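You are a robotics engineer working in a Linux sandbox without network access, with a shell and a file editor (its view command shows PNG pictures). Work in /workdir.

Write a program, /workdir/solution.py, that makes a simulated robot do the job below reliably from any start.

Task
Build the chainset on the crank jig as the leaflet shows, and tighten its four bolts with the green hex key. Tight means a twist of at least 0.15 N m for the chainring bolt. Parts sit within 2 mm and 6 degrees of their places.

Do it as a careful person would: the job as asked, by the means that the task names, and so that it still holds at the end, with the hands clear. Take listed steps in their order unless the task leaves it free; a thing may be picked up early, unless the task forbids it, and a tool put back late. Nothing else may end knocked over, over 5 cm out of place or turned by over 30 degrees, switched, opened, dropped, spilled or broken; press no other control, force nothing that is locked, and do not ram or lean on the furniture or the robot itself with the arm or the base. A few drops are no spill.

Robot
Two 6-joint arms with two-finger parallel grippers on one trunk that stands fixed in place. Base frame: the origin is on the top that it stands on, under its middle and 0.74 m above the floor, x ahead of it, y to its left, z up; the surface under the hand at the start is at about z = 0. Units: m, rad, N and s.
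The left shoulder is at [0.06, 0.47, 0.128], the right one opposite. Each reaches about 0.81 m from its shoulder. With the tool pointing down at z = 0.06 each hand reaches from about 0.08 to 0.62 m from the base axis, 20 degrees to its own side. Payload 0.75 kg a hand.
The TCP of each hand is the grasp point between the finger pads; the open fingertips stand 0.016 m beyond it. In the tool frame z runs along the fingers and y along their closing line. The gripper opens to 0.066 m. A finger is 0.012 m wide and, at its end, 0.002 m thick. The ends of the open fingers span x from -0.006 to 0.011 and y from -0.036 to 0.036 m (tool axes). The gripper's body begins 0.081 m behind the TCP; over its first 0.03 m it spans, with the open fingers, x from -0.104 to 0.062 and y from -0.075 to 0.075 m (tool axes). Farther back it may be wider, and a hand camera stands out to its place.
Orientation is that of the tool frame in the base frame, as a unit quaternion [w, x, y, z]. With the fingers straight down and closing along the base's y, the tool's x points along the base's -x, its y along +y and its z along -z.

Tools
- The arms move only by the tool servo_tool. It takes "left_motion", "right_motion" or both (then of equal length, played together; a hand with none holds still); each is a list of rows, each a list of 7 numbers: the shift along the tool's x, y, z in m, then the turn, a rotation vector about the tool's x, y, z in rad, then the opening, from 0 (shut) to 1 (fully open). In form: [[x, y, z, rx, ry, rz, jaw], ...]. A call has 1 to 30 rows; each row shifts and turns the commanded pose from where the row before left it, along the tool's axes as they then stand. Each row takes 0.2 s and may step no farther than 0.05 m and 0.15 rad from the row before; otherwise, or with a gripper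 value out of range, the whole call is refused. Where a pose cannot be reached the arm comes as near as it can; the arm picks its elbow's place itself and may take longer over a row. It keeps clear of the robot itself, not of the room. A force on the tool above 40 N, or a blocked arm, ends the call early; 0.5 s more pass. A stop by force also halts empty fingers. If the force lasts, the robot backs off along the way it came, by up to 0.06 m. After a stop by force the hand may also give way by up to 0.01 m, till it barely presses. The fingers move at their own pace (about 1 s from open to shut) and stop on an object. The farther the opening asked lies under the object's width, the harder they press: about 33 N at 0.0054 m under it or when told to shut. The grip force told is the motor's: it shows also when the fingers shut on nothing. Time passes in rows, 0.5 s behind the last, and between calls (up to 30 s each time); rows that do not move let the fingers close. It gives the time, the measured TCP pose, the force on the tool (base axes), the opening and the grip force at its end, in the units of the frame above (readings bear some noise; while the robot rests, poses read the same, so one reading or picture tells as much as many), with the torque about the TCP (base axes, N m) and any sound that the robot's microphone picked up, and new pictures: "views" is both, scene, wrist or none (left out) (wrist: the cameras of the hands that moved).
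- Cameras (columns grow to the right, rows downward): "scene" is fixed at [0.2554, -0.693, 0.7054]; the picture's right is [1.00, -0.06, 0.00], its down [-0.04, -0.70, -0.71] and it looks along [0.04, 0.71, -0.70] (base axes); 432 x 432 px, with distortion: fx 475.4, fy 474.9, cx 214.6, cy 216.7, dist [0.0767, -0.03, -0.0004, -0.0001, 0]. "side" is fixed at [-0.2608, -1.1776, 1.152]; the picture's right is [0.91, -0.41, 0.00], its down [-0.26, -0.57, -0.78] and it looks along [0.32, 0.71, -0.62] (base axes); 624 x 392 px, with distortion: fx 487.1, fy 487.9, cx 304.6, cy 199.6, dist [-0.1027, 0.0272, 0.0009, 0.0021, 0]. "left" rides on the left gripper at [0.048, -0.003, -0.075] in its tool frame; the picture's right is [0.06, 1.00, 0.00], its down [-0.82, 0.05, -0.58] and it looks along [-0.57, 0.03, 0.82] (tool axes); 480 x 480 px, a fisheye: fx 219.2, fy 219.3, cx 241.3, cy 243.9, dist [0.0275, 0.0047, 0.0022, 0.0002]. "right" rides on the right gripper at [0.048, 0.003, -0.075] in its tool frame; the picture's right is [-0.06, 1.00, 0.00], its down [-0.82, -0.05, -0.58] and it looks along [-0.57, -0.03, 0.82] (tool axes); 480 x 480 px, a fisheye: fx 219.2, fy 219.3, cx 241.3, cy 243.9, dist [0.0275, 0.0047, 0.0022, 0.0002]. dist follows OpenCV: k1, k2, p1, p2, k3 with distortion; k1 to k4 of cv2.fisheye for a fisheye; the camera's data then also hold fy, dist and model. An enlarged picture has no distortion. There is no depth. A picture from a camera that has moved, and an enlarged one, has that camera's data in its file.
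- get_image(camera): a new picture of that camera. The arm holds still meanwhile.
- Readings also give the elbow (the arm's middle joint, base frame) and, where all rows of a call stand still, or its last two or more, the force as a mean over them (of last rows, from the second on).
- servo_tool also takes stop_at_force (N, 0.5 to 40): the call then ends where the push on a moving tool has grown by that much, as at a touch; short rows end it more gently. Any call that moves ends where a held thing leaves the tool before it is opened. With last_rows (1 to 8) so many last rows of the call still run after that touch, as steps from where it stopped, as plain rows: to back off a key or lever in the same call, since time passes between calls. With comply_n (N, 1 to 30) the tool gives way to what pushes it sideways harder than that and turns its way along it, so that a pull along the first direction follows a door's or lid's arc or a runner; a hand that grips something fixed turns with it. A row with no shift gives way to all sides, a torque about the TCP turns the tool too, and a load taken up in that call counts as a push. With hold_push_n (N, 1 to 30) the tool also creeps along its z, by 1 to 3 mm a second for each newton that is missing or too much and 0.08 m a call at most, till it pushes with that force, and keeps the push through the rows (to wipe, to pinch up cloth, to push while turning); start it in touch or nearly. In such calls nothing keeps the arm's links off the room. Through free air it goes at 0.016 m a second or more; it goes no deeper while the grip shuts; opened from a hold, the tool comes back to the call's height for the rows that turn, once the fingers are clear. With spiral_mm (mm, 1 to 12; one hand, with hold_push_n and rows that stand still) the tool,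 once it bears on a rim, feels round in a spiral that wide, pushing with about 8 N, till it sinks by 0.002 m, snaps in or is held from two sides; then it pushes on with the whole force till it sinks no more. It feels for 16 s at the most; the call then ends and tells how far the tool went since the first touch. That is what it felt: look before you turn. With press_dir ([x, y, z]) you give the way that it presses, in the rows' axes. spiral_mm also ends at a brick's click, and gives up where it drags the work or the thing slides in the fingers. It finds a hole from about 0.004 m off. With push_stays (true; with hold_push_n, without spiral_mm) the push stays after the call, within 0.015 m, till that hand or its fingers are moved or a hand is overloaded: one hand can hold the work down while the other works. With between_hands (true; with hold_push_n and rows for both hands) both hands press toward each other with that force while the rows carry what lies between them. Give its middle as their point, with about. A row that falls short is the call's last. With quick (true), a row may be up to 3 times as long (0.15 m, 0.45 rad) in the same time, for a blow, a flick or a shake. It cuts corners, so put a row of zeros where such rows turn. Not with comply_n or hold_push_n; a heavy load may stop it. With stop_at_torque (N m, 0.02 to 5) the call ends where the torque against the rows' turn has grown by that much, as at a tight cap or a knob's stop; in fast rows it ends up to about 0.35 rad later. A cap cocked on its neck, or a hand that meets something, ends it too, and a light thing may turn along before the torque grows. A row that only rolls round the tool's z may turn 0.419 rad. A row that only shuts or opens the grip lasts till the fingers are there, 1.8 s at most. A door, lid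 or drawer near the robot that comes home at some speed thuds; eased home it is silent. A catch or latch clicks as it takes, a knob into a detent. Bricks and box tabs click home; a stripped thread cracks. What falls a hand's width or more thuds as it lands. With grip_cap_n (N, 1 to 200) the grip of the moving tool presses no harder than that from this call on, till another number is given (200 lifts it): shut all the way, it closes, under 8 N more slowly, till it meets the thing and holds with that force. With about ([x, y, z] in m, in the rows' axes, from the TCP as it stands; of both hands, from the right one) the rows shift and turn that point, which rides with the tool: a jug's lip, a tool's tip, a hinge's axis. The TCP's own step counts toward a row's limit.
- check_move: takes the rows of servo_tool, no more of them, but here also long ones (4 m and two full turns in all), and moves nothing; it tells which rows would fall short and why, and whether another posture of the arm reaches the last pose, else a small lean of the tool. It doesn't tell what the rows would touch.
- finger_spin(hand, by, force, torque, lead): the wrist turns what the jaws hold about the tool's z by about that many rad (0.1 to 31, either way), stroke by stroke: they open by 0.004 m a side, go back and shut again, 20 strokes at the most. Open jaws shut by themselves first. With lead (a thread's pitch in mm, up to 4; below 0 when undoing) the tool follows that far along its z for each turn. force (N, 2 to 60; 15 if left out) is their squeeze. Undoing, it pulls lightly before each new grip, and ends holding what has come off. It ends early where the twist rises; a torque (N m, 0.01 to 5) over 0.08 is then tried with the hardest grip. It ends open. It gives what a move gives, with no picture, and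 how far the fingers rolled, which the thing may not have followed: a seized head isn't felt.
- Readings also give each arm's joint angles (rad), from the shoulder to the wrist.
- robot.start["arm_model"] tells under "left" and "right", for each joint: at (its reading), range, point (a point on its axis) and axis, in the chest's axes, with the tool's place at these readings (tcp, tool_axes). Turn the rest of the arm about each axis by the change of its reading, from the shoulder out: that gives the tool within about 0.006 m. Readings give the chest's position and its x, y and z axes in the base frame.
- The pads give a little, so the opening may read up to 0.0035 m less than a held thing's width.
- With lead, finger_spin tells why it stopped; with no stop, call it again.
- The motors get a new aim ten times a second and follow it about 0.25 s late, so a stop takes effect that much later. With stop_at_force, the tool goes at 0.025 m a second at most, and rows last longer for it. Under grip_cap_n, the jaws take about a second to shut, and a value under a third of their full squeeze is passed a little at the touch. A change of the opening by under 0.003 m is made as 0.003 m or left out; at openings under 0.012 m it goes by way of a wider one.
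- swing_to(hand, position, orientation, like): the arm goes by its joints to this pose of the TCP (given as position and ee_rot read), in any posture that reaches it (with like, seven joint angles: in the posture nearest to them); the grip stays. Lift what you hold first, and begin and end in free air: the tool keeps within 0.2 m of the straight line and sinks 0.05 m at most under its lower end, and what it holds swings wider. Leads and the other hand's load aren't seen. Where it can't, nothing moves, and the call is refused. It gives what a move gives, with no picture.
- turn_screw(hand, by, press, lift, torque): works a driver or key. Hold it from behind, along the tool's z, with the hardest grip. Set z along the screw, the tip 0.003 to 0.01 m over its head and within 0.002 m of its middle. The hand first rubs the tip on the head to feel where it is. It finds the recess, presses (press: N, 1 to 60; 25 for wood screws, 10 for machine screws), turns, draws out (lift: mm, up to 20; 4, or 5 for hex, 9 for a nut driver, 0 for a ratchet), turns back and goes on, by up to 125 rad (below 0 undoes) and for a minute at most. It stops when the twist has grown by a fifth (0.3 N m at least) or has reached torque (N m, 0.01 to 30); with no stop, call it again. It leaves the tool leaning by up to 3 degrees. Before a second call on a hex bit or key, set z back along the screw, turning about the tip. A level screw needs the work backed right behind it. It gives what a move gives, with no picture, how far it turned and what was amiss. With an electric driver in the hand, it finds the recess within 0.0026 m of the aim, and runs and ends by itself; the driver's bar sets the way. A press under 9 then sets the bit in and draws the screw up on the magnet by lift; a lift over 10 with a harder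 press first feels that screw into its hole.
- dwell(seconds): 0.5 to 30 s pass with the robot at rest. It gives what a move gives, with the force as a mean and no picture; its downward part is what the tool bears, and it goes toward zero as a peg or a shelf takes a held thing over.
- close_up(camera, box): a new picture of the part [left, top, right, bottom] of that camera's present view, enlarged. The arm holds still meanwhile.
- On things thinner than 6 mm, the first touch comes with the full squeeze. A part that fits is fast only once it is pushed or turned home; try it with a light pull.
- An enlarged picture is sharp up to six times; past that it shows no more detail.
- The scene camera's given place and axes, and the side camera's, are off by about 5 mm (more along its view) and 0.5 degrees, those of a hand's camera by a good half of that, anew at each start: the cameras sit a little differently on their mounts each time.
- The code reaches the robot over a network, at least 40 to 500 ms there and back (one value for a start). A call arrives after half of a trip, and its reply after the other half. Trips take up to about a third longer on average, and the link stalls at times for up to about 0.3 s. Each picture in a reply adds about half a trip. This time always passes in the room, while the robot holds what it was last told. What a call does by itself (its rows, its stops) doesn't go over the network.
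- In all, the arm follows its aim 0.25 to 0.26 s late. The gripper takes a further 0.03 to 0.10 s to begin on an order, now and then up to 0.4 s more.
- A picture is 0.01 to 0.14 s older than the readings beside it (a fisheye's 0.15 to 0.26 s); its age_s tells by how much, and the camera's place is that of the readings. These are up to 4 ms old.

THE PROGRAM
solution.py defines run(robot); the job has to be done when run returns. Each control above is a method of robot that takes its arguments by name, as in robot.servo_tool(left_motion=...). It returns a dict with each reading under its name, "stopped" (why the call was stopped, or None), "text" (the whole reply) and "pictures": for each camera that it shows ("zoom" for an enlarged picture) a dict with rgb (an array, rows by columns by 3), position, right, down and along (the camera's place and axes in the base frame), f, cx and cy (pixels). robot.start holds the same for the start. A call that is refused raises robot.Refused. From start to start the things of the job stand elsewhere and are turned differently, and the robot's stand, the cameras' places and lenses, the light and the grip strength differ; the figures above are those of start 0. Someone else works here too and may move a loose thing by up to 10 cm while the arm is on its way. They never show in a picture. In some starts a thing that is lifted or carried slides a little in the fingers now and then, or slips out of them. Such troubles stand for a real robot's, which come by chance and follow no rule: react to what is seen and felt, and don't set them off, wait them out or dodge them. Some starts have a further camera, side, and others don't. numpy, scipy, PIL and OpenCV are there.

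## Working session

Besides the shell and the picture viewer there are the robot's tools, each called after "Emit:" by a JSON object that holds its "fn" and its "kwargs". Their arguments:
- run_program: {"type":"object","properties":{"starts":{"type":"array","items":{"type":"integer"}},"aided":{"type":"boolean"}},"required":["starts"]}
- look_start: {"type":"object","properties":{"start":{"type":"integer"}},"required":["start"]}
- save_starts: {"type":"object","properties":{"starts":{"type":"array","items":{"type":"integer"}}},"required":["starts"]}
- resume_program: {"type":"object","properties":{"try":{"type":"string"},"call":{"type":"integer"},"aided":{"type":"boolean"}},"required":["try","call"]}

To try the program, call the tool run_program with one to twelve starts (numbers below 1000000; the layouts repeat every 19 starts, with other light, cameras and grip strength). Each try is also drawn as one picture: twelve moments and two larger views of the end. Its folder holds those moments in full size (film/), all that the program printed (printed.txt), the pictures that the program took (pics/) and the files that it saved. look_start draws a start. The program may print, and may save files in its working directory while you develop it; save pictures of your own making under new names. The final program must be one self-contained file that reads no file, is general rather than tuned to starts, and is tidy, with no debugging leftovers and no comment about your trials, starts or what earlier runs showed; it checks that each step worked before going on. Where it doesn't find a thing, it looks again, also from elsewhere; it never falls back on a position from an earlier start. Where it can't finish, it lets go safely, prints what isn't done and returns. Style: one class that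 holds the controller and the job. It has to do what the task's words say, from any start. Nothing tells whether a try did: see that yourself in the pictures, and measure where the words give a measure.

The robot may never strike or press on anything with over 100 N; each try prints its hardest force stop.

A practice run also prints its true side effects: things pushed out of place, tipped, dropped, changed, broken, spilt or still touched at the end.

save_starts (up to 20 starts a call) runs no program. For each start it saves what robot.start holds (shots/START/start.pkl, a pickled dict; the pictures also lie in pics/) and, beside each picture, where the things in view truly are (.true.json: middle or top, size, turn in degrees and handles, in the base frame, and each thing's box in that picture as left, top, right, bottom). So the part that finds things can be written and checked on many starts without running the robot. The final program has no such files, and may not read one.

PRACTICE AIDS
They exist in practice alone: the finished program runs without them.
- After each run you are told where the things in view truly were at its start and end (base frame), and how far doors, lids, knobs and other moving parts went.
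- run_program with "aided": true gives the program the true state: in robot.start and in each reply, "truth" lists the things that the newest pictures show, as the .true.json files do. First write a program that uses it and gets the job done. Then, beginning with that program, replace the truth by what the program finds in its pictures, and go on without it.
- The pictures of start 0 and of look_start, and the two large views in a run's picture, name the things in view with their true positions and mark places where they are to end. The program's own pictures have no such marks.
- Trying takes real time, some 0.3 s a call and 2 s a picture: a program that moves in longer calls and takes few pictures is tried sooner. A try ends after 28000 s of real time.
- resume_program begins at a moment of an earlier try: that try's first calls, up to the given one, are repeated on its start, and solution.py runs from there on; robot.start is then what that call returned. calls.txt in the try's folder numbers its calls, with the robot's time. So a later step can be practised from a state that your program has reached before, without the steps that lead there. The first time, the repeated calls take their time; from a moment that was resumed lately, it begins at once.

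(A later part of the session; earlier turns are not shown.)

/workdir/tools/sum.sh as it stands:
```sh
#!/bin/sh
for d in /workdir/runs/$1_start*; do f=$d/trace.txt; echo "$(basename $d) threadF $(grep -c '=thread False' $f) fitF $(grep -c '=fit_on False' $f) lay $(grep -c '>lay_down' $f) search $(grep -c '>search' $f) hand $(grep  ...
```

Emit:
{"fn": "run_program", "kwargs": {"starts": [102,105,76,77,79,80,86,93,94,95,97,99], "aided": true}}

```text
start 102: the program ran to its end; ended at 1792 s after 958 calls; force stops 0; side effects: none; picture: runs/037_start102/film.png
truly, at the start (base frame, m): crank arm middle [0.48, -0.009, 0.037], turned -96.0 degrees; chain guard middle [0.479, 0.254, 0.028], turned -96.0 degrees; big chainring middle [0.429, -0.234, 0.026], turned -96.0 degrees; small chainring middle [0.31, 0.233, 0.026], turned -96.0 degrees; chainring spacer middle [0.296, -0.188, 0.023], turned -96.0 degrees; chainring spacer middle [0.292, -0.224, 0.023], turned -96.0 degrees; chainring spacer middle [0.288, -0.26, 0.023], turned -96.0 degrees; chainring spacer middle [0.284, -0.296, 0.023], turned -96.0 degrees; chainring bolt middle [0.388, -0.097, 0.018], turned -151.0 degrees; chainring bolt middle [0.212, -0.09, 0.018], turned 95.0 degrees; chainring bolt middle [0.314, -0.379, 0.006], turned -171.0 degrees; chainring bolt middle [0.372, -0.013, 0.018], turned -161.0 degrees; hex key middle [0.331, -0.343, 0.064], turned -6.0 degrees; crank jig middle [0.301, -0.033, 0.032], turned -96.0 degrees; chainset board middle [0.38, -0.002, 0.024], turned -96.0 degrees; chainset leaflet middle [0.66, -0.036, 0.133], turned -96.0 degrees
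truly, at the end (base frame, m): crank arm middle [0.302, -0.029, 0.055], turned -97.0 degrees; chain guard middle [0.31, 0.041, 0.057], turned -97.0 degrees; big chainring middle [0.31, 0.041, 0.062], turned -97.0 degrees; small chainring middle [0.31, 0.041, 0.07], turned -96.0 degrees; chainring spacer middle [0.34, 0.065, 0.066], turned 48.0 degrees; chainring spacer middle [0.287, 0.071, 0.066], turned 34.0 degrees; chainring spacer middle [0.334, 0.011, 0.066], turned 5.0 degrees; chainring spacer middle [0.281, 0.018, 0.066], turned -165.0 degrees; chainring bolt middle [0.286, 0.071, 0.071], turned -54.0 degrees; chainring bolt middle [0.34, 0.065, 0.071], turned -106.0 degrees; chainring bolt middle [0.28, 0.018, 0.071], turned 169.0 degrees; chainring bolt middle [0.334, 0.011, 0.071], turned -116.0 degrees; hex key middle [0.332, -0.344, 0.064], turned -6.0 degrees; scrap tray middle [0.389, -0.717, 0.013], turned -96.0 degrees; crank jig middle [0.301, -0.033, 0.032], turned -97.0 degrees; chainset board middle [0.38, -0.002, 0.024], turned -96.0 degrees
The chainset is built and its four bolts are tight.
real 3418 cpu 191 mishaps 0

start 105: the program ran to its end; ended at 1673 s after 884 calls; force stops 0; side effects: none; picture: runs/037_start105/film.png
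truly, at the start (base frame, m): crank arm middle [0.401, 0.035, 0.037], turned -93.0 degrees; chain guard middle [0.386, 0.298, 0.028], turned -93.0 degrees; big chainring middle [0.364, -0.192, 0.026], turned -93.0 degrees; small chainring middle [0.218, 0.267, 0.026], turned -93.0 degrees; chainring spacer middle [0.228, -0.154, 0.023], turned -93.0 degrees; chainring spacer middle [0.226, -0.19, 0.023], turned -93.0 degrees; chainring spacer middle [0.224, -0.226, 0.023], turned -93.0 degrees; chainring spacer middle [0.222, -0.262, 0.023], turned -93.0 degrees; chainring bolt middle [0.114, -0.337, 0.007], turned 72.0 degrees; chainring bolt middle [0.043, -0.32, 0.006], turned -129.0 degrees; chainring bolt middle [0.297, -0.085, 0.018], turned 102.0 degrees; chainring bolt middle [0.298, -0.048, 0.018], turned 131.0 degrees; hex key middle [0.272, -0.307, 0.064], turned -3.0 degrees; chainset board middle [0.301, 0.037, 0.024], turned -93.0 degrees; crank jig middle [0.224, 0.001, 0.032], turned -93.0 degrees; chainset leaflet middle [0.58, -0.017, 0.133], turned -94.0 degrees
truly, at the end (base frame, m): crank arm middle [0.225, 0.004, 0.055], turned -93.0 degrees; chain guard middle [0.229, 0.075, 0.057], turned -93.0 degrees; big chainring middle [0.229, 0.075, 0.062], turned -93.0 degrees; small chainring middle [0.229, 0.075, 0.07], turned -93.0 degrees; chainring spacer middle [0.257, 0.1, 0.066], turned 169.0 degrees; chainring spacer middle [0.204, 0.103, 0.066], turned 167.0 degrees; chainring spacer middle [0.254, 0.047, 0.066], turned -177.0 degrees; chainring spacer middle [0.201, 0.05, 0.066], turned -161.0 degrees; chainring bolt middle [0.257, 0.1, 0.071], turned 27.0 degrees; chainring bolt middle [0.2, 0.05, 0.071], turned 180.0 degrees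; chainring bolt middle [0.254, 0.047, 0.071], turned -64.0 degrees; chainring bolt middle [0.203, 0.103, 0.071], turned 144.0 degrees; hex key middle [0.271, -0.307, 0.064], turned -5.0 degrees; scrap tray middle [0.352, -0.677, 0.013], turned -93.0 degrees; chainset board middle [0.301, 0.037, 0.024], turned -93.0 degrees; rusty bearing middle [0.331, -0.781, 0.024], turned 87.0 degrees
The chainset is built and its four bolts are tight.
real 3183 cpu 170 mishaps 0

start 76: the program ran to its end; ended at 2043 s after 1002 calls; force stops 0; side effects: none; picture: runs/037_start76/film.png
truly, at the start (base frame, m): crank arm middle [0.458, 0.05, 0.037], turned -84.0 degrees; chain guard middle [0.402, 0.306, 0.028], turned -84.0 degrees; big chainring middle [0.457, -0.181, 0.026], turned -84.0 degrees; small chainring middle [0.241, 0.249, 0.026], turned -84.0 degrees; chainring spacer middle [0.318, -0.165, 0.023], turned -84.0 degrees; chainring spacer middle [0.322, -0.201, 0.023], turned -84.0 degrees; chainring spacer middle [0.325, -0.236, 0.023], turned -84.0 degrees; chainring spacer middle [0.329, -0.272, 0.023], turned -84.0 degrees; chainring bolt middle [0.212, -0.196, 0.006], turned -174.0 degrees; chainring bolt middle [0.4, -0.004, 0.018], turned 112.0 degrees; chainring bolt middle [0.285, -0.167, 0.018], turned 81.0 degrees; chainring bolt middle [0.413, -0.339, 0.006], turned -126.0 degrees; crank jig middle [0.289, -0.012, 0.032], turned -84.0 degrees; hex key middle [0.385, -0.309, 0.064], turned 6.0 degrees; chainset board middle [0.359, 0.036, 0.024], turned -84.0 degrees; chainset leaflet middle [0.642, 0.051, 0.133], turned -83.0 degrees
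truly, at the end (base frame, m): crank arm middle [0.289, -0.008, 0.055], turned -84.0 degrees; chain guard middle [0.282, 0.062, 0.057], turned -84.0 degrees; big chainring middle [0.282, 0.063, 0.062], turned -84.0 degrees; small chainring middle [0.282, 0.062, 0.07], turned -84.0 degrees; chainring spacer middle [0.305, 0.091, 0.066], turned 61.0 degrees; chainring spacer middle [0.253, 0.086, 0.066], turned 178.0 degrees; chainring spacer middle [0.311, 0.038, 0.066], turned 32.0 degrees; chainring spacer middle [0.258, 0.033, 0.066], turned 9.0 degrees; chainring bolt middle [0.258, 0.033, 0.071], turned -127.0 degrees; chainring bolt middle [0.311, 0.038, 0.071], turned -63.0 degrees; chainring bolt middle [0.252, 0.086, 0.071], turned -145.0 degrees; chainring bolt middle [0.305, 0.092, 0.071], turned -140.0 degrees; hex key middle [0.384, -0.309, 0.064], turned 6.0 degrees; scrap tray middle [0.522, -0.661, 0.013], turned -84.0 degrees; chainset board middle [0.359, 0.036, 0.024], turned -84.0 degrees; chainset leaflet middle [0.642, 0.051, 0.133], turned -83.0 degrees
The chainset is built and its four bolts are tight.
real 3840 cpu 191 mishaps 0

start 77: the program ran to its end; ended at 1820 s after 1027 calls; force stops 0; side effects: none; picture: runs/037_start77/film.png
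truly, at the start (base frame, m): crank arm middle [0.453, 0.006, 0.037], turned -87.0 degrees; chain guard middle [0.411, 0.265, 0.028], turned -87.0 degrees; big chainring middle [0.439, -0.224, 0.026], turned -87.0 degrees; small chainring middle [0.247, 0.217, 0.026], turned -87.0 degrees; chainring spacer middle [0.3, -0.201, 0.023], turned -87.0 degrees; chainring spacer middle [0.302, -0.237, 0.023], turned -87.0 degrees; chainring spacer middle [0.304, -0.273, 0.023], turned -87.0 degrees; chainring spacer middle [0.305, -0.309, 0.023], turned -87.0 degrees; chainring bolt middle [0.23, 0.125, 0.018], turned -72.0 degrees; chainring bolt middle [0.375, -0.018, 0.018], turned -64.0 degrees; chainring bolt middle [0.214, -0.334, 0.018], turned -1.0 degrees; chainring bolt middle [0.202, -0.133, 0.018], turned -47.0 degrees; hex key middle [0.359, -0.348, 0.064], turned 3.0 degrees; crank jig middle [0.28, -0.046, 0.032], turned -87.0 degrees; chainset board middle [0.353, -0.003, 0.024], turned -87.0 degrees; chainset leaflet middle [0.631, 0.006, 0.133], turned -88.0 degrees
truly, at the end (base frame, m): crank arm middle [0.282, -0.045, 0.055], turned -88.0 degrees; chain guard middle [0.279, 0.026, 0.057], turned -88.0 degrees; big chainring middle [0.279, 0.026, 0.062], turned -87.0 degrees; small chainring middle [0.279, 0.026, 0.07], turned -88.0 degrees; chainring spacer middle [0.304, 0.054, 0.066], turned 179.0 degrees; chainring spacer middle [0.251, 0.051, 0.066], turned -160.0 degrees; chainring spacer middle [0.307, 0.0, 0.066], turned -137.0 degrees; chainring spacer middle [0.253, -0.002, 0.066], turned -142.0 degrees; chainring bolt middle [0.305, 0.054, 0.071], turned 2.0 degrees; chainring bolt middle [0.253, -0.002, 0.071], turned -157.0 degrees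; chainring bolt middle [0.307, 0.0, 0.071], turned -89.0 degrees; chainring bolt middle [0.251, 0.051, 0.071], turned -33.0 degrees; hex key middle [0.36, -0.351, 0.064], turned 3.0 degrees; scrap tray middle [0.476, -0.708, 0.013], turned -87.0 degrees; crank jig middle [0.282, -0.049, 0.032], turned -88.0 degrees
The chainset is built and its four bolts are tight.
real 3636 cpu 184 mishaps 1

start 79: the program ran to its end; ended at 1615 s after 859 calls; force stops 0; side effects: none; picture: runs/037_start79/film.png
truly, at the start (base frame, m): crank arm middle [0.377, 0.013, 0.037], turned -83.0 degrees; chain guard middle [0.316, 0.269, 0.028], turned -83.0 degrees; big chainring middle [0.379, -0.217, 0.026], turned -83.0 degrees; small chainring middle [0.156, 0.209, 0.026], turned -83.0 degrees; chainring spacer middle [0.24, -0.204, 0.023], turned -83.0 degrees; chainring spacer middle [0.244, -0.239, 0.023], turned -83.0 degrees; chainring spacer middle [0.248, -0.275, 0.023], turned -83.0 degrees; chainring spacer middle [0.252, -0.311, 0.023], turned -83.0 degrees; chainring bolt middle [0.392, -0.329, 0.018], turned 52.0 degrees; chainring bolt middle [0.14, -0.081, 0.018], turned 15.0 degrees; chainring bolt middle [0.211, -0.228, 0.018], turned 75.0 degrees; chainring bolt middle [0.206, -0.358, 0.018], turned 132.0 degrees; hex key middle [0.309, -0.346, 0.064], turned 7.0 degrees; chainset board middle [0.278, -0.003, 0.024], turned -83.0 degrees; chainset leaflet middle [0.56, -0.005, 0.133], turned -84.0 degrees; crank jig middle [0.208, -0.051, 0.032], turned -83.0 degrees
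truly, at the end (base frame, m): crank arm middle [0.206, -0.049, 0.055], turned -84.0 degrees; chain guard middle [0.198, 0.022, 0.057], turned -83.0 degrees; big chainring middle [0.198, 0.021, 0.062], turned -84.0 degrees; small chainring middle [0.198, 0.021, 0.07], turned -84.0 degrees; chainring spacer middle [0.221, 0.051, 0.066], turned -157.0 degrees; chainring spacer middle [0.168, 0.045, 0.066], turned -140.0 degrees; chainring spacer middle [0.228, -0.002, 0.066], turned -128.0 degrees; chainring spacer middle [0.174, -0.008, 0.066], turned -129.0 degrees; chainring bolt middle [0.174, -0.008, 0.071], turned -149.0 degrees; chainring bolt middle [0.221, 0.052, 0.071], turned -67.0 degrees; chainring bolt middle [0.168, 0.046, 0.071], turned -6.0 degrees; chainring bolt middle [0.227, -0.002, 0.071], turned -37.0 degrees; hex key middle [0.307, -0.349, 0.064], turned 7.0 degrees; scrap tray middle [0.452, -0.697, 0.013], turned -83.0 degrees; crank jig middle [0.206, -0.053, 0.032], turned -84.0 degrees; chainset leaflet middle [0.56, -0.005, 0.133], turned -84.0 degrees
The chainset is built and its four bolts are tight.
real 2858 cpu 168 mishaps 1

start 80: the program ran to its end; ended at 2341 s after 1281 calls; force stops 0; side effects: none; picture: runs/037_start80/film.png
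truly, at the start (base frame, m): crank arm middle [0.454, -0.022, 0.037], turned -95.0 degrees; chain guard middle [0.444, 0.241, 0.028], turned -95.0 degrees; big chainring middle [0.411, -0.248, 0.026], turned -95.0 degrees; small chainring middle [0.276, 0.214, 0.026], turned -95.0 degrees; chainring spacer middle [0.276, -0.207, 0.023], turned -95.0 degrees; chainring spacer middle [0.274, -0.243, 0.023], turned -95.0 degrees; chainring spacer middle [0.271, -0.279, 0.023], turned -95.0 degrees; chainring spacer middle [0.268, -0.315, 0.023], turned -95.0 degrees; chainring bolt middle [0.183, -0.237, 0.018], turned 174.0 degrees; chainring bolt middle [0.277, -0.401, 0.007], turned -52.0 degrees; chainring bolt middle [0.234, -0.325, 0.018], turned 87.0 degrees; chainring bolt middle [0.323, -0.401, 0.007], turned 63.0 degrees; hex key middle [0.316, -0.361, 0.064], turned -5.0 degrees; chainset board middle [0.354, -0.017, 0.024], turned -95.0 degrees; crank jig middle [0.276, -0.051, 0.032], turned -95.0 degrees; chainset leaflet middle [0.636, -0.034, 0.133], turned -93.0 degrees
truly, at the end (base frame, m): crank arm middle [0.276, -0.047, 0.055], turned -94.0 degrees; chain guard middle [0.282, 0.024, 0.057], turned -94.0 degrees; big chainring middle [0.282, 0.024, 0.062], turned -94.0 degrees; small chainring middle [0.282, 0.023, 0.07], turned -94.0 degrees; chainring spacer middle [0.31, 0.048, 0.066], turned 154.0 degrees; chainring spacer middle [0.257, 0.052, 0.066], turned -169.0 degrees; chainring spacer middle [0.306, -0.005, 0.066], turned -158.0 degrees; chainring spacer middle [0.253, -0.001, 0.066], turned -153.0 degrees; chainring bolt middle [0.257, 0.052, 0.071], turned -41.0 degrees; chainring bolt middle [0.306, -0.005, 0.071], turned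 -87.0 degrees; chainring bolt middle [0.253, -0.001, 0.071], turned 104.0 degrees; chainring bolt middle [0.311, 0.048, 0.071], turned -64.0 degrees; hex key middle [0.317, -0.361, 0.064], turned -4.0 degrees; scrap tray middle [0.387, -0.732, 0.013], turned -95.0 degrees; crank jig middle [0.276, -0.052, 0.032], turned -95.0 degrees; chainset board middle [0.354, -0.018, 0.024], turned -95.0 degrees
The chainset is built and its four bolts are tight.
real 4053 cpu 256 mishaps 2

start 86: the program ran to its end; ended at 2318 s after 1193 calls; force stops 0; side effects: none; picture: runs/037_start86/film.png
truly, at the start (base frame, m): crank arm middle [0.401, 0.036, 0.037], turned -93.0 degrees; chain guard middle [0.385, 0.298, 0.028], turned -93.0 degrees; big chainring middle [0.364, -0.192, 0.026], turned -93.0 degrees; small chainring middle [0.217, 0.267, 0.026], turned -93.0 degrees; chainring spacer middle [0.228, -0.154, 0.023], turned -93.0 degrees; chainring spacer middle [0.227, -0.19, 0.023], turned -93.0 degrees; chainring spacer middle [0.225, -0.226, 0.023], turned -93.0 degrees; chainring spacer middle [0.223, -0.262, 0.023], turned -93.0 degrees; chainring bolt middle [0.115, -0.337, 0.007], turned 72.0 degrees; chainring bolt middle [0.043, -0.32, 0.006], turned -129.0 degrees; chainring bolt middle [0.297, -0.085, 0.018], turned 103.0 degrees; chainring bolt middle [0.298, -0.048, 0.018], turned 131.0 degrees; hex key middle [0.272, -0.307, 0.064], turned -3.0 degrees; crank jig middle [0.224, 0.001, 0.032], turned -93.0 degrees; chainset board middle [0.301, 0.037, 0.024], turned -93.0 degrees; chainset leaflet middle [0.58, -0.017, 0.133], turned -94.0 degrees
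truly, at the end (base frame, m): crank arm middle [0.225, 0.004, 0.055], turned -93.0 degrees; chain guard middle [0.229, 0.075, 0.057], turned -93.0 degrees; big chainring middle [0.229, 0.075, 0.062], turned -93.0 degrees; small chainring middle [0.229, 0.075, 0.07], turned -93.0 degrees; chainring spacer middle [0.257, 0.101, 0.066], turned 171.0 degrees; chainring spacer middle [0.203, 0.104, 0.066], turned 168.0 degrees; chainring spacer middle [0.254, 0.047, 0.066], turned -178.0 degrees; chainring spacer middle [0.201, 0.05, 0.066], turned -162.0 degrees; chainring bolt middle [0.2, 0.05, 0.071], turned 115.0 degrees; chainring bolt middle [0.257, 0.101, 0.071], turned 156.0 degrees; chainring bolt middle [0.254, 0.047, 0.071], turned -56.0 degrees; chainring bolt middle [0.204, 0.104, 0.071], turned 160.0 degrees; hex key middle [0.271, -0.308, 0.064], turned -13.0 degrees; scrap tray middle [0.352, -0.677, 0.013], turned -93.0 degrees; chainset board middle [0.301, 0.037, 0.024], turned -93.0 degrees; rusty bearing middle [0.331, -0.781, 0.024], turned 87.0 degrees
Gave up, as the crank is not seen to sit down on its jig. Not done: checking the chainset
real 4169 cpu 335 mishaps 1

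start 93: the program ran to its end; ended at 1634 s after 911 calls; force stops 0; side effects: none; picture: runs/037_start93/film.png
truly, at the start (base frame, m): crank arm middle [0.461, 0.0, 0.037], turned -96.0 degrees; chain guard middle [0.46, 0.262, 0.028], turned -96.0 degrees; big chainring middle [0.411, -0.225, 0.026], turned -96.0 degrees; small chainring middle [0.291, 0.241, 0.026], turned -96.0 degrees; chainring spacer middle [0.278, -0.18, 0.023], turned -96.0 degrees; chainring spacer middle [0.274, -0.216, 0.023], turned -96.0 degrees; chainring spacer middle [0.27, -0.251, 0.023], turned -96.0 degrees; chainring spacer middle [0.266, -0.287, 0.023], turned -96.0 degrees; chainring bolt middle [0.254, -0.345, 0.018], turned 134.0 degrees; chainring bolt middle [0.14, -0.047, 0.006], turned 81.0 degrees; chainring bolt middle [0.161, -0.356, 0.007], turned -128.0 degrees; chainring bolt middle [0.298, -0.26, 0.018], turned -160.0 degrees; crank jig middle [0.282, -0.024, 0.032], turned -96.0 degrees; hex key middle [0.313, -0.335, 0.064], turned -6.0 degrees; chainset board middle [0.361, 0.007, 0.024], turned -96.0 degrees; chainset leaflet middle [0.643, -0.018, 0.133], turned -95.0 degrees
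truly, at the end (base frame, m): crank arm middle [0.283, -0.022, 0.055], turned -97.0 degrees; chain guard middle [0.291, 0.049, 0.057], turned -96.0 degrees; big chainring middle [0.292, 0.049, 0.062], turned -96.0 degrees; small chainring middle [0.292, 0.049, 0.07], turned -97.0 degrees; chainring spacer middle [0.321, 0.073, 0.066], turned 68.0 degrees; chainring spacer middle [0.268, 0.079, 0.066], turned 32.0 degrees; chainring spacer middle [0.315, 0.019, 0.066], turned 176.0 degrees; chainring spacer middle [0.262, 0.026, 0.066], turned 5.0 degrees; chainring bolt middle [0.315, 0.019, 0.071], turned -154.0 degrees; chainring bolt middle [0.261, 0.025, 0.071], turned -83.0 degrees; chainring bolt middle [0.321, 0.073, 0.071], turned -73.0 degrees; chainring bolt middle [0.268, 0.079, 0.071], turned -61.0 degrees; hex key middle [0.312, -0.335, 0.064], turned -6.0 degrees; scrap tray middle [0.371, -0.709, 0.013], turned -96.0 degrees; crank jig middle [0.282, -0.025, 0.032], turned -96.0 degrees; chainset board middle [0.361, 0.007, 0.024], turned -96.0 degrees
The chainset is built and its four bolts are tight.
real 3077 cpu 163 mishaps 1

start 94: the program ran to its end; ended at 1833 s after 1002 calls; force stops 0; side effects: none; picture: runs/037_start94/film.png
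truly, at the start (base frame, m): crank arm middle [0.428, 0.048, 0.037], turned -84.0 degrees; chain guard middle [0.37, 0.304, 0.028], turned -84.0 degrees; big chainring middle [0.428, -0.182, 0.026], turned -84.0 degrees; small chainring middle [0.209, 0.246, 0.026], turned -84.0 degrees; chainring spacer middle [0.288, -0.167, 0.023], turned -84.0 degrees; chainring spacer middle [0.292, -0.203, 0.023], turned -84.0 degrees; chainring spacer middle [0.296, -0.239, 0.023], turned -84.0 degrees; chainring spacer middle [0.3, -0.275, 0.023], turned -84.0 degrees; chainring bolt middle [0.265, -0.255, 0.018], turned -137.0 degrees; chainring bolt middle [0.355, 0.072, 0.018], turned 153.0 degrees; chainring bolt middle [0.356, -0.089, 0.018], turned -122.0 degrees; chainring bolt middle [0.179, 0.032, 0.018], turned 84.0 degrees; hex key middle [0.356, -0.311, 0.064], turned 6.0 degrees; crank jig middle [0.258, -0.015, 0.032], turned -84.0 degrees; chainset board middle [0.329, 0.033, 0.024], turned -84.0 degrees; chainset leaflet middle [0.605, 0.056, 0.133], turned -83.0 degrees
truly, at the end (base frame, m): crank arm middle [0.258, -0.011, 0.055], turned -84.0 degrees; chain guard middle [0.25, 0.059, 0.057], turned -83.0 degrees; big chainring middle [0.251, 0.06, 0.062], turned -84.0 degrees; small chainring middle [0.251, 0.06, 0.07], turned -84.0 degrees; chainring spacer middle [0.274, 0.089, 0.066], turned 172.0 degrees; chainring spacer middle [0.221, 0.083, 0.066], turned -168.0 degrees; chainring spacer middle [0.28, 0.036, 0.066], turned -167.0 degrees; chainring spacer middle [0.227, 0.03, 0.066], turned -162.0 degrees; chainring bolt middle [0.221, 0.083, 0.071], turned -70.0 degrees; chainring bolt middle [0.227, 0.03, 0.071], turned -34.0 degrees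; chainring bolt middle [0.28, 0.036, 0.071], turned -85.0 degrees; chainring bolt middle [0.274, 0.089, 0.071], turned -16.0 degrees; hex key middle [0.358, -0.31, 0.064], turned 5.0 degrees; scrap tray middle [0.495, -0.663, 0.013], turned -84.0 degrees; chainset leaflet middle [0.605, 0.056, 0.133], turned -83.0 degrees; chainset board middle [0.329, 0.033, 0.024], turned -84.0 degrees
The chainset is built and its four bolts are tight.
real 3667 cpu 195 mishaps 0

start 95: the program ran to its end; ended at 1913 s after 966 calls; force stops 0; side effects: none; picture: runs/037_start95/film.png
truly, at the start (base frame, m): crank arm middle [0.458, 0.05, 0.037], turned -84.0 degrees; chain guard middle [0.402, 0.306, 0.028], turned -84.0 degrees; big chainring middle [0.457, -0.181, 0.026], turned -84.0 degrees; small chainring middle [0.241, 0.249, 0.026], turned -84.0 degrees; chainring spacer middle [0.318, -0.165, 0.023], turned -84.0 degrees; chainring spacer middle [0.322, -0.201, 0.023], turned -84.0 degrees; chainring spacer middle [0.325, -0.236, 0.023], turned -84.0 degrees; chainring spacer middle [0.329, -0.272, 0.023], turned -84.0 degrees; chainring bolt middle [0.212, -0.196, 0.006], turned -174.0 degrees; chainring bolt middle [0.4, -0.004, 0.018], turned 112.0 degrees; chainring bolt middle [0.285, -0.167, 0.018], turned 81.0 degrees; chainring bolt middle [0.413, -0.339, 0.006], turned -126.0 degrees; crank jig middle [0.289, -0.012, 0.032], turned -84.0 degrees; chainset board middle [0.359, 0.036, 0.024], turned -84.0 degrees; hex key middle [0.385, -0.309, 0.064], turned 6.0 degrees; chainset leaflet middle [0.642, 0.051, 0.133], turned -83.0 degrees
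truly, at the end (base frame, m): crank arm middle [0.289, -0.009, 0.055], turned -84.0 degrees; chain guard middle [0.282, 0.062, 0.057], turned -85.0 degrees; big chainring middle [0.283, 0.062, 0.062], turned -85.0 degrees; small chainring middle [0.283, 0.062, 0.07], turned -84.0 degrees; chainring spacer middle [0.306, 0.091, 0.066], turned 61.0 degrees; chainring spacer middle [0.253, 0.086, 0.066], turned 180.0 degrees; chainring spacer middle [0.311, 0.038, 0.066], turned 31.0 degrees; chainring spacer middle [0.259, 0.033, 0.066], turned 8.0 degrees; chainring bolt middle [0.258, 0.033, 0.071], turned -83.0 degrees; chainring bolt middle [0.253, 0.086, 0.071], turned 155.0 degrees; chainring bolt middle [0.312, 0.038, 0.071], turned -65.0 degrees; chainring bolt middle [0.306, 0.091, 0.071], turned -176.0 degrees; hex key middle [0.385, -0.31, 0.064], turned 7.0 degrees; chainset board middle [0.36, 0.035, 0.024], turned -84.0 degrees; chainset leaflet middle [0.642, 0.051, 0.133], turned -83.0 degrees; crank jig middle [0.29, -0.013, 0.032], turned -84.0 degrees
The chainset is built and its four bolts are tight.
real 3631 cpu 198 mishaps 0

start 97: the program ran to its end; ended at 1996 s after 1038 calls; force stops 0; side effects: none; picture: runs/037_start97/film.png
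truly, at the start (base frame, m): crank arm middle [0.414, -0.035, 0.037], turned -96.0 degrees; chain guard middle [0.409, 0.228, 0.028], turned -96.0 degrees; big chainring middle [0.367, -0.261, 0.026], turned -96.0 degrees; small chainring middle [0.24, 0.204, 0.026], turned -96.0 degrees; chainring spacer middle [0.234, -0.217, 0.023], turned -96.0 degrees; chainring spacer middle [0.23, -0.253, 0.023], turned -96.0 degrees; chainring spacer middle [0.227, -0.289, 0.023], turned -96.0 degrees; chainring spacer middle [0.223, -0.325, 0.023], turned -96.0 degrees; chainring bolt middle [0.107, -0.266, 0.006], turned 172.0 degrees; chainring bolt middle [0.338, -0.146, 0.018], turned 64.0 degrees; chainring bolt middle [0.164, -0.349, 0.018], turned 155.0 degrees; chainring bolt middle [0.122, -0.158, 0.006], turned -151.0 degrees; hex key middle [0.271, -0.372, 0.064], turned -6.0 degrees; chainset board middle [0.314, -0.029, 0.024], turned -96.0 degrees; crank jig middle [0.236, -0.062, 0.032], turned -96.0 degrees; chainset leaflet middle [0.593, -0.056, 0.133], turned -96.0 degrees
truly, at the end (base frame, m): crank arm middle [0.236, -0.058, 0.055], turned -96.0 degrees; chain guard middle [0.243, 0.013, 0.057], turned -95.0 degrees; big chainring middle [0.243, 0.013, 0.062], turned -95.0 degrees; small chainring middle [0.244, 0.013, 0.07], turned -96.0 degrees; chainring spacer middle [0.272, 0.037, 0.066], turned 51.0 degrees; chainring spacer middle [0.22, 0.042, 0.066], turned -164.0 degrees; chainring spacer middle [0.214, -0.011, 0.066], turned -145.0 degrees; chainring bolt middle [0.214, -0.011, 0.071], turned 110.0 degrees; chainring bolt middle [0.219, 0.042, 0.071], turned -151.0 degrees; chainring bolt middle [0.268, -0.016, 0.071], turned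 -42.0 degrees; chainring bolt middle [0.273, 0.037, 0.071], turned 155.0 degrees; hex key middle [0.27, -0.372, 0.064], turned -5.0 degrees; scrap tray middle [0.335, -0.745, 0.013], turned -96.0 degrees; crank jig middle [0.236, -0.062, 0.032], turned -96.0 degrees; chainset board middle [0.314, -0.029, 0.024], turned -96.0 degrees
The chainset is built and its four bolts are tight.
real 3821 cpu 193 mishaps 1

start 99: the program ran to its end; ended at 1757 s after 994 calls; force stops 0; side effects: none; picture: runs/037_start99/film.png
truly, at the start (base frame, m): crank arm middle [0.454, -0.022, 0.037], turned -95.0 degrees; chain guard middle [0.444, 0.241, 0.028], turned -95.0 degrees; big chainring middle [0.411, -0.248, 0.026], turned -95.0 degrees; small chainring middle [0.276, 0.214, 0.026], turned -95.0 degrees; chainring spacer middle [0.276, -0.207, 0.023], turned -95.0 degrees; chainring spacer middle [0.274, -0.243, 0.023], turned -95.0 degrees; chainring spacer middle [0.271, -0.279, 0.023], turned -95.0 degrees; chainring spacer middle [0.268, -0.315, 0.023], turned -95.0 degrees; chainring bolt middle [0.183, -0.237, 0.018], turned 174.0 degrees; chainring bolt middle [0.277, -0.401, 0.007], turned -52.0 degrees; chainring bolt middle [0.234, -0.325, 0.018], turned 87.0 degrees; chainring bolt middle [0.323, -0.401, 0.007], turned 63.0 degrees; hex key middle [0.316, -0.361, 0.064], turned -5.0 degrees; chainset board middle [0.354, -0.017, 0.024], turned -95.0 degrees; crank jig middle [0.276, -0.051, 0.032], turned -95.0 degrees; chainset leaflet middle [0.636, -0.034, 0.133], turned -93.0 degrees
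truly, at the end (base frame, m): crank arm middle [0.276, -0.047, 0.055], turned -94.0 degrees; chain guard middle [0.282, 0.024, 0.057], turned -95.0 degrees; big chainring middle [0.282, 0.024, 0.062], turned -94.0 degrees; small chainring middle [0.282, 0.024, 0.07], turned -94.0 degrees; chainring spacer middle [0.311, 0.048, 0.066], turned 157.0 degrees; chainring spacer middle [0.258, 0.052, 0.066], turned -168.0 degrees; chainring spacer middle [0.306, -0.005, 0.066], turned -179.0 degrees; chainring spacer middle [0.253, -0.001, 0.066], turned -151.0 degrees; chainring bolt middle [0.306, -0.005, 0.071], turned -49.0 degrees; chainring bolt middle [0.257, 0.053, 0.071], turned -2.0 degrees; chainring bolt middle [0.253, -0.001, 0.071], turned 167.0 degrees; chainring bolt middle [0.311, 0.048, 0.071], turned -58.0 degrees; hex key middle [0.316, -0.361, 0.064], turned -4.0 degrees; scrap tray middle [0.387, -0.732, 0.013], turned -95.0 degrees; crank jig middle [0.276, -0.051, 0.032], turned -95.0 degrees; chainset board middle [0.354, -0.017, 0.024], turned -95.0 degrees
The chainset is built and its four bolts are tight.
real 3286 cpu 184 mishaps 0
```

```bash
cd /workdir; cat src/j_job.py; tools/sum.sh 037 | head -80
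```

```text
    # ------------------------------------------------------------ the job

    def swing_aside(self):
        for side, arm in self.arms.items():
            place, turn = PARKED[side][:3, 3] / 1000, np.roll(Rotation.from_matrix(PARKED[side][:3, :3]).as_quat(), 1)
            self.note(self.robot.swing_to(hand=side, position=place.tolist(), orientation=turn.tolist()))
            arm.command = PARKED[side]

    def get_ready(self):
        """Finds the board, and learns how each arm's readings err."""
        pictures = self.robot.start['pictures']
        if not self.find_board(pictures):
            self.swing_aside()
            pictures = {name: self.robot.get_image(camera=name)['pictures'][name] for name in pictures}
            if not self.find_board(pictures):
                raise RuntimeError('the board is not to be seen')
        for side, arm in self.arms.items():
            self.take_bearings(arm, view_of(pictures[side]))
        self.swing_aside()
        for side, spots in (('left', ((-200, 0), (-60, 40), (-60, -70))), ('right', ((120, 0), (200, 40), (250, -60)))):
            arm = self.arms[side]
            self.park(self.other(arm))
            arm.jaw, studied = 40, 0
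            for spot, roll, lean in zip(spots, (1.4, 0, -1.4), (0.1, 0.4, 0.2)):
                outward = np.r_[unit(spot - self.foot(arm)[:2, 3]), 0]
                poses = [self.upright(arm, np.r_[spot, 150] - back * outward, roll, lean)
                         for back in (0, 40, -40, 80, 120, 160, 200)]
                self.travel(arm, max(poses, key=lambda pose: min(self.ease(arm, pose), 0.1)))
                self.take_bearings(arm, self.photo(arm, self.camera(arm)[:3, 3] * (1, 1, 0), 150))
                studied += studied < 2 and self.study_fingers(arm)

    def find_bolts(self):
        """Looks for the bolts; one that is hidden as yet is looked for again when its turn comes."""
        self.search([name for name in BOLTS if name not in self.places])
        return True

    def check_work(self):
        """Looks from above whether the chainset still sits down on its jig; if not, presses on the crank."""
        self.seated.discard('crank')
        arm = self.hover(apply(JIG_HUB, MIDDLES['crank']), 230)
        if self.check_seat(arm, 'crank', JIG_HUB):
            return True
        touch = self.upright(arm, apply(JIG_HUB, (110, 0, 12)), 0, carried=(TIP_MIDDLE, 0, TIP_Z))
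        self.set_jaw(arm, 4)
        self.travel(arm, at(z=25) @ touch)
        for rise in (-8, 25):
            self.slide(arm, at(z=rise) @ touch, 4, free=False)
        raise RuntimeError('the crank is not seen to sit down on its jig')

    def steps(self):
        """The job in its order: what a step does, its method, and the method's arguments."""
        return [('finding the bolts', self.find_bolts),
                *[(f'laying {name} clear of the jig', self.clear_away, name) for name in BOLTS],
                *[(f'fitting {name}', self.advance, name, seats_of(kind_of(name), post)) for name, post in ORDER],
                *[(f'starting {name}', self.start_bolt, name) for name in BOLTS],
                *[(f'tightening {name}', self.tighten, name) for name in BOLTS],
                ('putting the key back', self.put_key_back),
                ('checking the chainset', self.check_work)]

    def stand_clear(self):
        """Sets down whatever is still held, and takes both hands away."""
        for arm in sorted(self.arms.values(), key=lambda arm: bool(arm.held)):
            if arm.held:
                self.lay_down(arm, [])
            self.park(arm)
        return True

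    def build(self):
        to_do = self.steps()
        try:
            self.get_ready()
            try:
                while to_do:
                    self.persist(*to_do[0][1:])
                    to_do.pop(0)
            finally:
                self.persist(self.stand_clear)
            print('The chainset is built and its four bolts are tight.')
        except (RuntimeError, ValueError, self.robot.Refused) as trouble:
            print(f'Gave up, as {trouble}. Not done:', ', '.join(step[0] for step in to_do) or 'parking the hands')


037_start102 threadF 0 fitF 0 lay 2 search 1 hand 2 tighten 8 seatF 0 
037_start105 threadF 0 fitF 0 lay 1 search 1 hand 2 tighten 7 seatF 0 
037_start76 threadF 1 fitF 0 lay 1 search 1 hand 2 tighten 9 seatF 0 
037_start77 threadF 1 fitF 0 lay 1 search 1 hand 2 tighten 9 seatF 0 [604] HALT servo_tool stopped in row 9 (left hand): the held thing lef;[604] MISHAP the left arm did not finish a move in twist;
037_start79 threadF 0 fitF 0 lay 1 search 2 hand 2 tighten 6 seatF 0 [362] MISHAP bolt2 is no longer where it was in take;
037_start80 threadF 1 fitF 0 lay 2 search 3 hand 4 tighten 13 seatF 0 [112] HALT servo_tool stopped in row 4 (right hand): the held thing le;[112] MISHAP the right arm did not finish a move in travel;[883] MISHAP the key sticks in tighten;
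037_start86 threadF 3 fitF 0 lay 1 search 3 hand 2 tighten 7 seatF 6 [701] MISHAP bolt1 cannot be found in start_bolt;
037_start93 threadF 0 fitF 0 lay 2 search 1 hand 2 tighten 7 seatF 0 [439] MISHAP bolt3 lies badly in the fingers in approach;
037_start94 threadF 1 fitF 0 lay 2 search 1 hand 2 tighten 10 seatF 0 
037_start95 threadF 1 fitF 0 lay 1 search 1 hand 2 tighten 9 seatF 0 
037_start97 threadF 0 fitF 0 lay 1 search 2 hand 4 tighten 10 seatF 0 [519] MISHAP bolt1 is no longer where it was in take;
037_start99 threadF 0 fitF 0 lay 1 search 1 hand 2 tighten 9 seatF 0 
```

```bash
cd /workdir; tail -60 runs/037_start86/trace.txt; cat runs/037_start86/printed.txt | tail -20; ls runs/037_start86
```

```text
[1137 2211s]  travel left <50.5 -56.2 150.4 y-156 t174.3> -> None (cpu 0.1)
[1137 2211s] hover [ 15. -75.  44.] 230 -> left (cpu 0.5)
[1138 2211s]  ~match 1138 take_bearings 13 score 0.46 n 3467 [-0.69 -0.12  0.51 -0.05  0.08  0.41]
[1138 2211s]   ~match 1138 measure crank score 0.45 n 613 [ 0.25  0.33 -0.39  0.06  2.26 -0.11]
[1138 2211s]  measure left pic1138 crank <-35.0 -75.0 38.0 y0 t0.0> (0.60 0.60 2 0.02 0.02 0.01) -> (<-35.0 -74.6 39.6 y-0 t2.3> 0.45) (cpu 0.1)
[1138 2211s] check_seat left crank <-35.0 -75.0 38.0 y0 t0.0> -> False (cpu 0.6)
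[1139 2215s] jaw left 4 -> 4.00 F 0.10
[1140 2217s] travel left <78.0 -73.8 90.5 y-159 t180.0> -> None (cpu 0.1)
[1142 2222s] >recover
[1144 2224s]  jaw left 13 -> 13.00 F 0.10
[1147 2229s]  travel left <50.5 -56.2 150.4 y-156 t174.3> -> None (cpu 0.1)
[1147 2229s] hover [ 15. -75.  44.] 230 -> left (cpu 0.3)
[1148 2229s]  ~match 1148 take_bearings 13 score 0.46 n 3505 [-0.24 -0.08  0.14 -0.04  0.09  0.03]
[1148 2229s]   ~match 1148 measure crank score 0.44 n 614 [ 0.24  0.41  0.02  0.44  2.13 -0.08]
[1148 2229s]  measure left pic1148 crank <-35.0 -75.0 38.0 y0 t0.0> (0.60 0.60 2 0.02 0.02 0.01) -> (<-35.0 -74.5 39.9 y-0 t2.2> 0.44) (cpu 0.1)
[1148 2229s] check_seat left crank <-35.0 -75.0 38.0 y0 t0.0> -> False (cpu 0.7)
[1149 2233s] jaw left 4 -> 5.00 F 0.10
[1150 2235s] travel left <78.0 -73.8 90.5 y-159 t180.0> -> None (cpu 0.1)
[1152 2240s] >recover
[1154 2242s]  jaw left 13 -> 12.90 F 0.10
[1157 2247s]  travel left <50.5 -56.2 150.4 y-156 t174.3> -> None (cpu 0.1)
[1157 2247s] hover [ 15. -75.  44.] 230 -> left (cpu 0.3)
[1158 2247s]  ~match 1158 take_bearings 13 score 0.46 n 3517 [-0.08  0.06  0.14 -0.03 -0.02  0.08]
[1158 2247s]   ~match 1158 measure crank score 0.46 n 613 [ 0.18  0.42 -0.08  0.5   2.34 -0.11]
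[1158 2247s]  measure left pic1158 crank <-35.0 -75.0 38.0 y0 t0.0> (0.60 0.60 2 0.02 0.02 0.01) -> (<-35.0 -74.4 40.0 y-0 t2.4> 0.46) (cpu 0.1)
[1158 2247s] check_seat left crank <-35.0 -75.0 38.0 y0 t0.0> -> False (cpu 0.7)
[1159 2251s] jaw left 4 -> 4.00 F 0.00
[1160 2253s] travel left <78.0 -73.8 90.5 y-159 t180.0> -> None (cpu 0.1)
[1162 2258s] >recover
[1164 2260s]  jaw left 13 -> 13.00 F 0.10
[1167 2265s]  travel left <50.5 -56.2 150.4 y-156 t174.3> -> None (cpu 0.1)
[1167 2265s] hover [ 15. -75.  44.] 230 -> left (cpu 0.3)
[1168 2265s]  ~match 1168 take_bearings 13 score 0.45 n 3522 [-0.3   0.09 -0.08  0.03  0.03  0.03]
[1168 2265s]   ~match 1168 measure crank score 0.45 n 606 [ 0.19  0.42  0.24  0.69  1.97 -0.09]
[1168 2265s]  measure left pic1168 crank <-35.0 -75.0 38.0 y0 t0.0> (0.60 0.60 2 0.02 0.02 0.01) -> (<-35.0 -74.4 40.0 y-0 t2.1> 0.45) (cpu 0.1)
[1168 2265s] check_seat left crank <-35.0 -75.0 38.0 y0 t0.0> -> False (cpu 0.7)
[1169 2269s] jaw left 4 -> 4.20 F 0.20
[1170 2271s] travel left <78.0 -73.8 90.5 y-159 t180.0> -> None (cpu 0.1)
[1172 2276s] >recover
[1174 2278s]  jaw left 13 -> 13.20 F 0.10
[1177 2284s]  travel left <50.5 -56.2 150.4 y-156 t174.3> -> None (cpu 0.1)
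[1177 2284s] hover [ 15. -75.  44.] 230 -> left (cpu 0.3)
[1178 2284s]  ~match 1178 take_bearings 13 score 0.46 n 3525 [-0.19 -0.08  0.14  0.    0.02 -0.02]
[1178 2284s]   ~match 1178 measure crank score 0.47 n 608 [ 0.17  0.47  0.34  0.37  2.02 -0.1 ]
[1178 2284s]  measure left pic1178 crank <-35.0 -75.0 38.0 y0 t0.0> (0.60 0.60 2 0.02 0.02 0.01) -> (<-35.0 -74.4 40.1 y-0 t2.1> 0.47) (cpu 0.1)
[1178 2284s] check_seat left crank <-35.0 -75.0 38.0 y0 t0.0> -> False (cpu 0.7)
[1179 2288s] jaw left 4 -> 4.00 F 0.10
[1180 2290s] travel left <78.0 -73.8 90.5 y-159 t180.0> -> None (cpu 0.1)
[1182 2294s] >recover
[1184 2297s]  jaw left 13 -> 13.00 F 0.00
[1187 2302s]  travel left <50.5 -56.2 150.4 y-156 t174.3> -> None (cpu 0.1)
[1187 2302s] hover [ 15. -75.  44.] 230 -> left (cpu 0.3)
[1188 2302s]  ~match 1188 take_bearings 13 score 0.46 n 3500 [ 0.13  0.03  0.    0.01  0.01 -0.02]
[1188 2302s]   ~match 1188 measure crank score 0.45 n 614 [ 0.31  0.44  0.33  0.4   1.94 -0.11]
[1188 2302s]  measure left pic1188 crank <-35.0 -75.0 38.0 y0 t0.0> (0.60 0.60 2 0.02 0.02 0.01) -> (<-34.9 -74.4 40.0 y-0 t2.0> 0.45) (cpu 0.1)
[1188 2302s] check_seat left crank <-35.0 -75.0 38.0 y0 t0.0> -> False (cpu 0.6)
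[1189 2306s] jaw left 4 -> 5.00 F 0.00
[1190 2308s] travel left <78.0 -73.8 90.5 y-159 t180.0> -> None (cpu 0.1)
[1192 2313s] CHECKPOINT 23 end
[1193 2318s] travel left <-355.5 56.9 220.5 y-87 t179.8> -> None (cpu 0.1)
Gave up, as the crank is not seen to sit down on its jig. Not done: checking the chainset
real 4169 cpu 335 mishaps 1
calls.txt
ck_0019.pkl
ck_0103.pkl
ck_0133.pkl
ck_0157.pkl
ck_0183.pkl
ck_0207.pkl
ck_0233.pkl
ck_0260.pkl
ck_0283.pkl
ck_0322.pkl
ck_0410.pkl
ck_0501.pkl
ck_0613.pkl
ck_0819.pkl
ck_0891.pkl
ck_0932.pkl
ck_0973.pkl
ck_1075.pkl
ck_1135.pkl
ck_1192.pkl
film
film.png
log00.pkl
log01.pkl
log02.pkl
log03.pkl
log04.pkl
pics
printed.txt
solution.py
trace.txt
```

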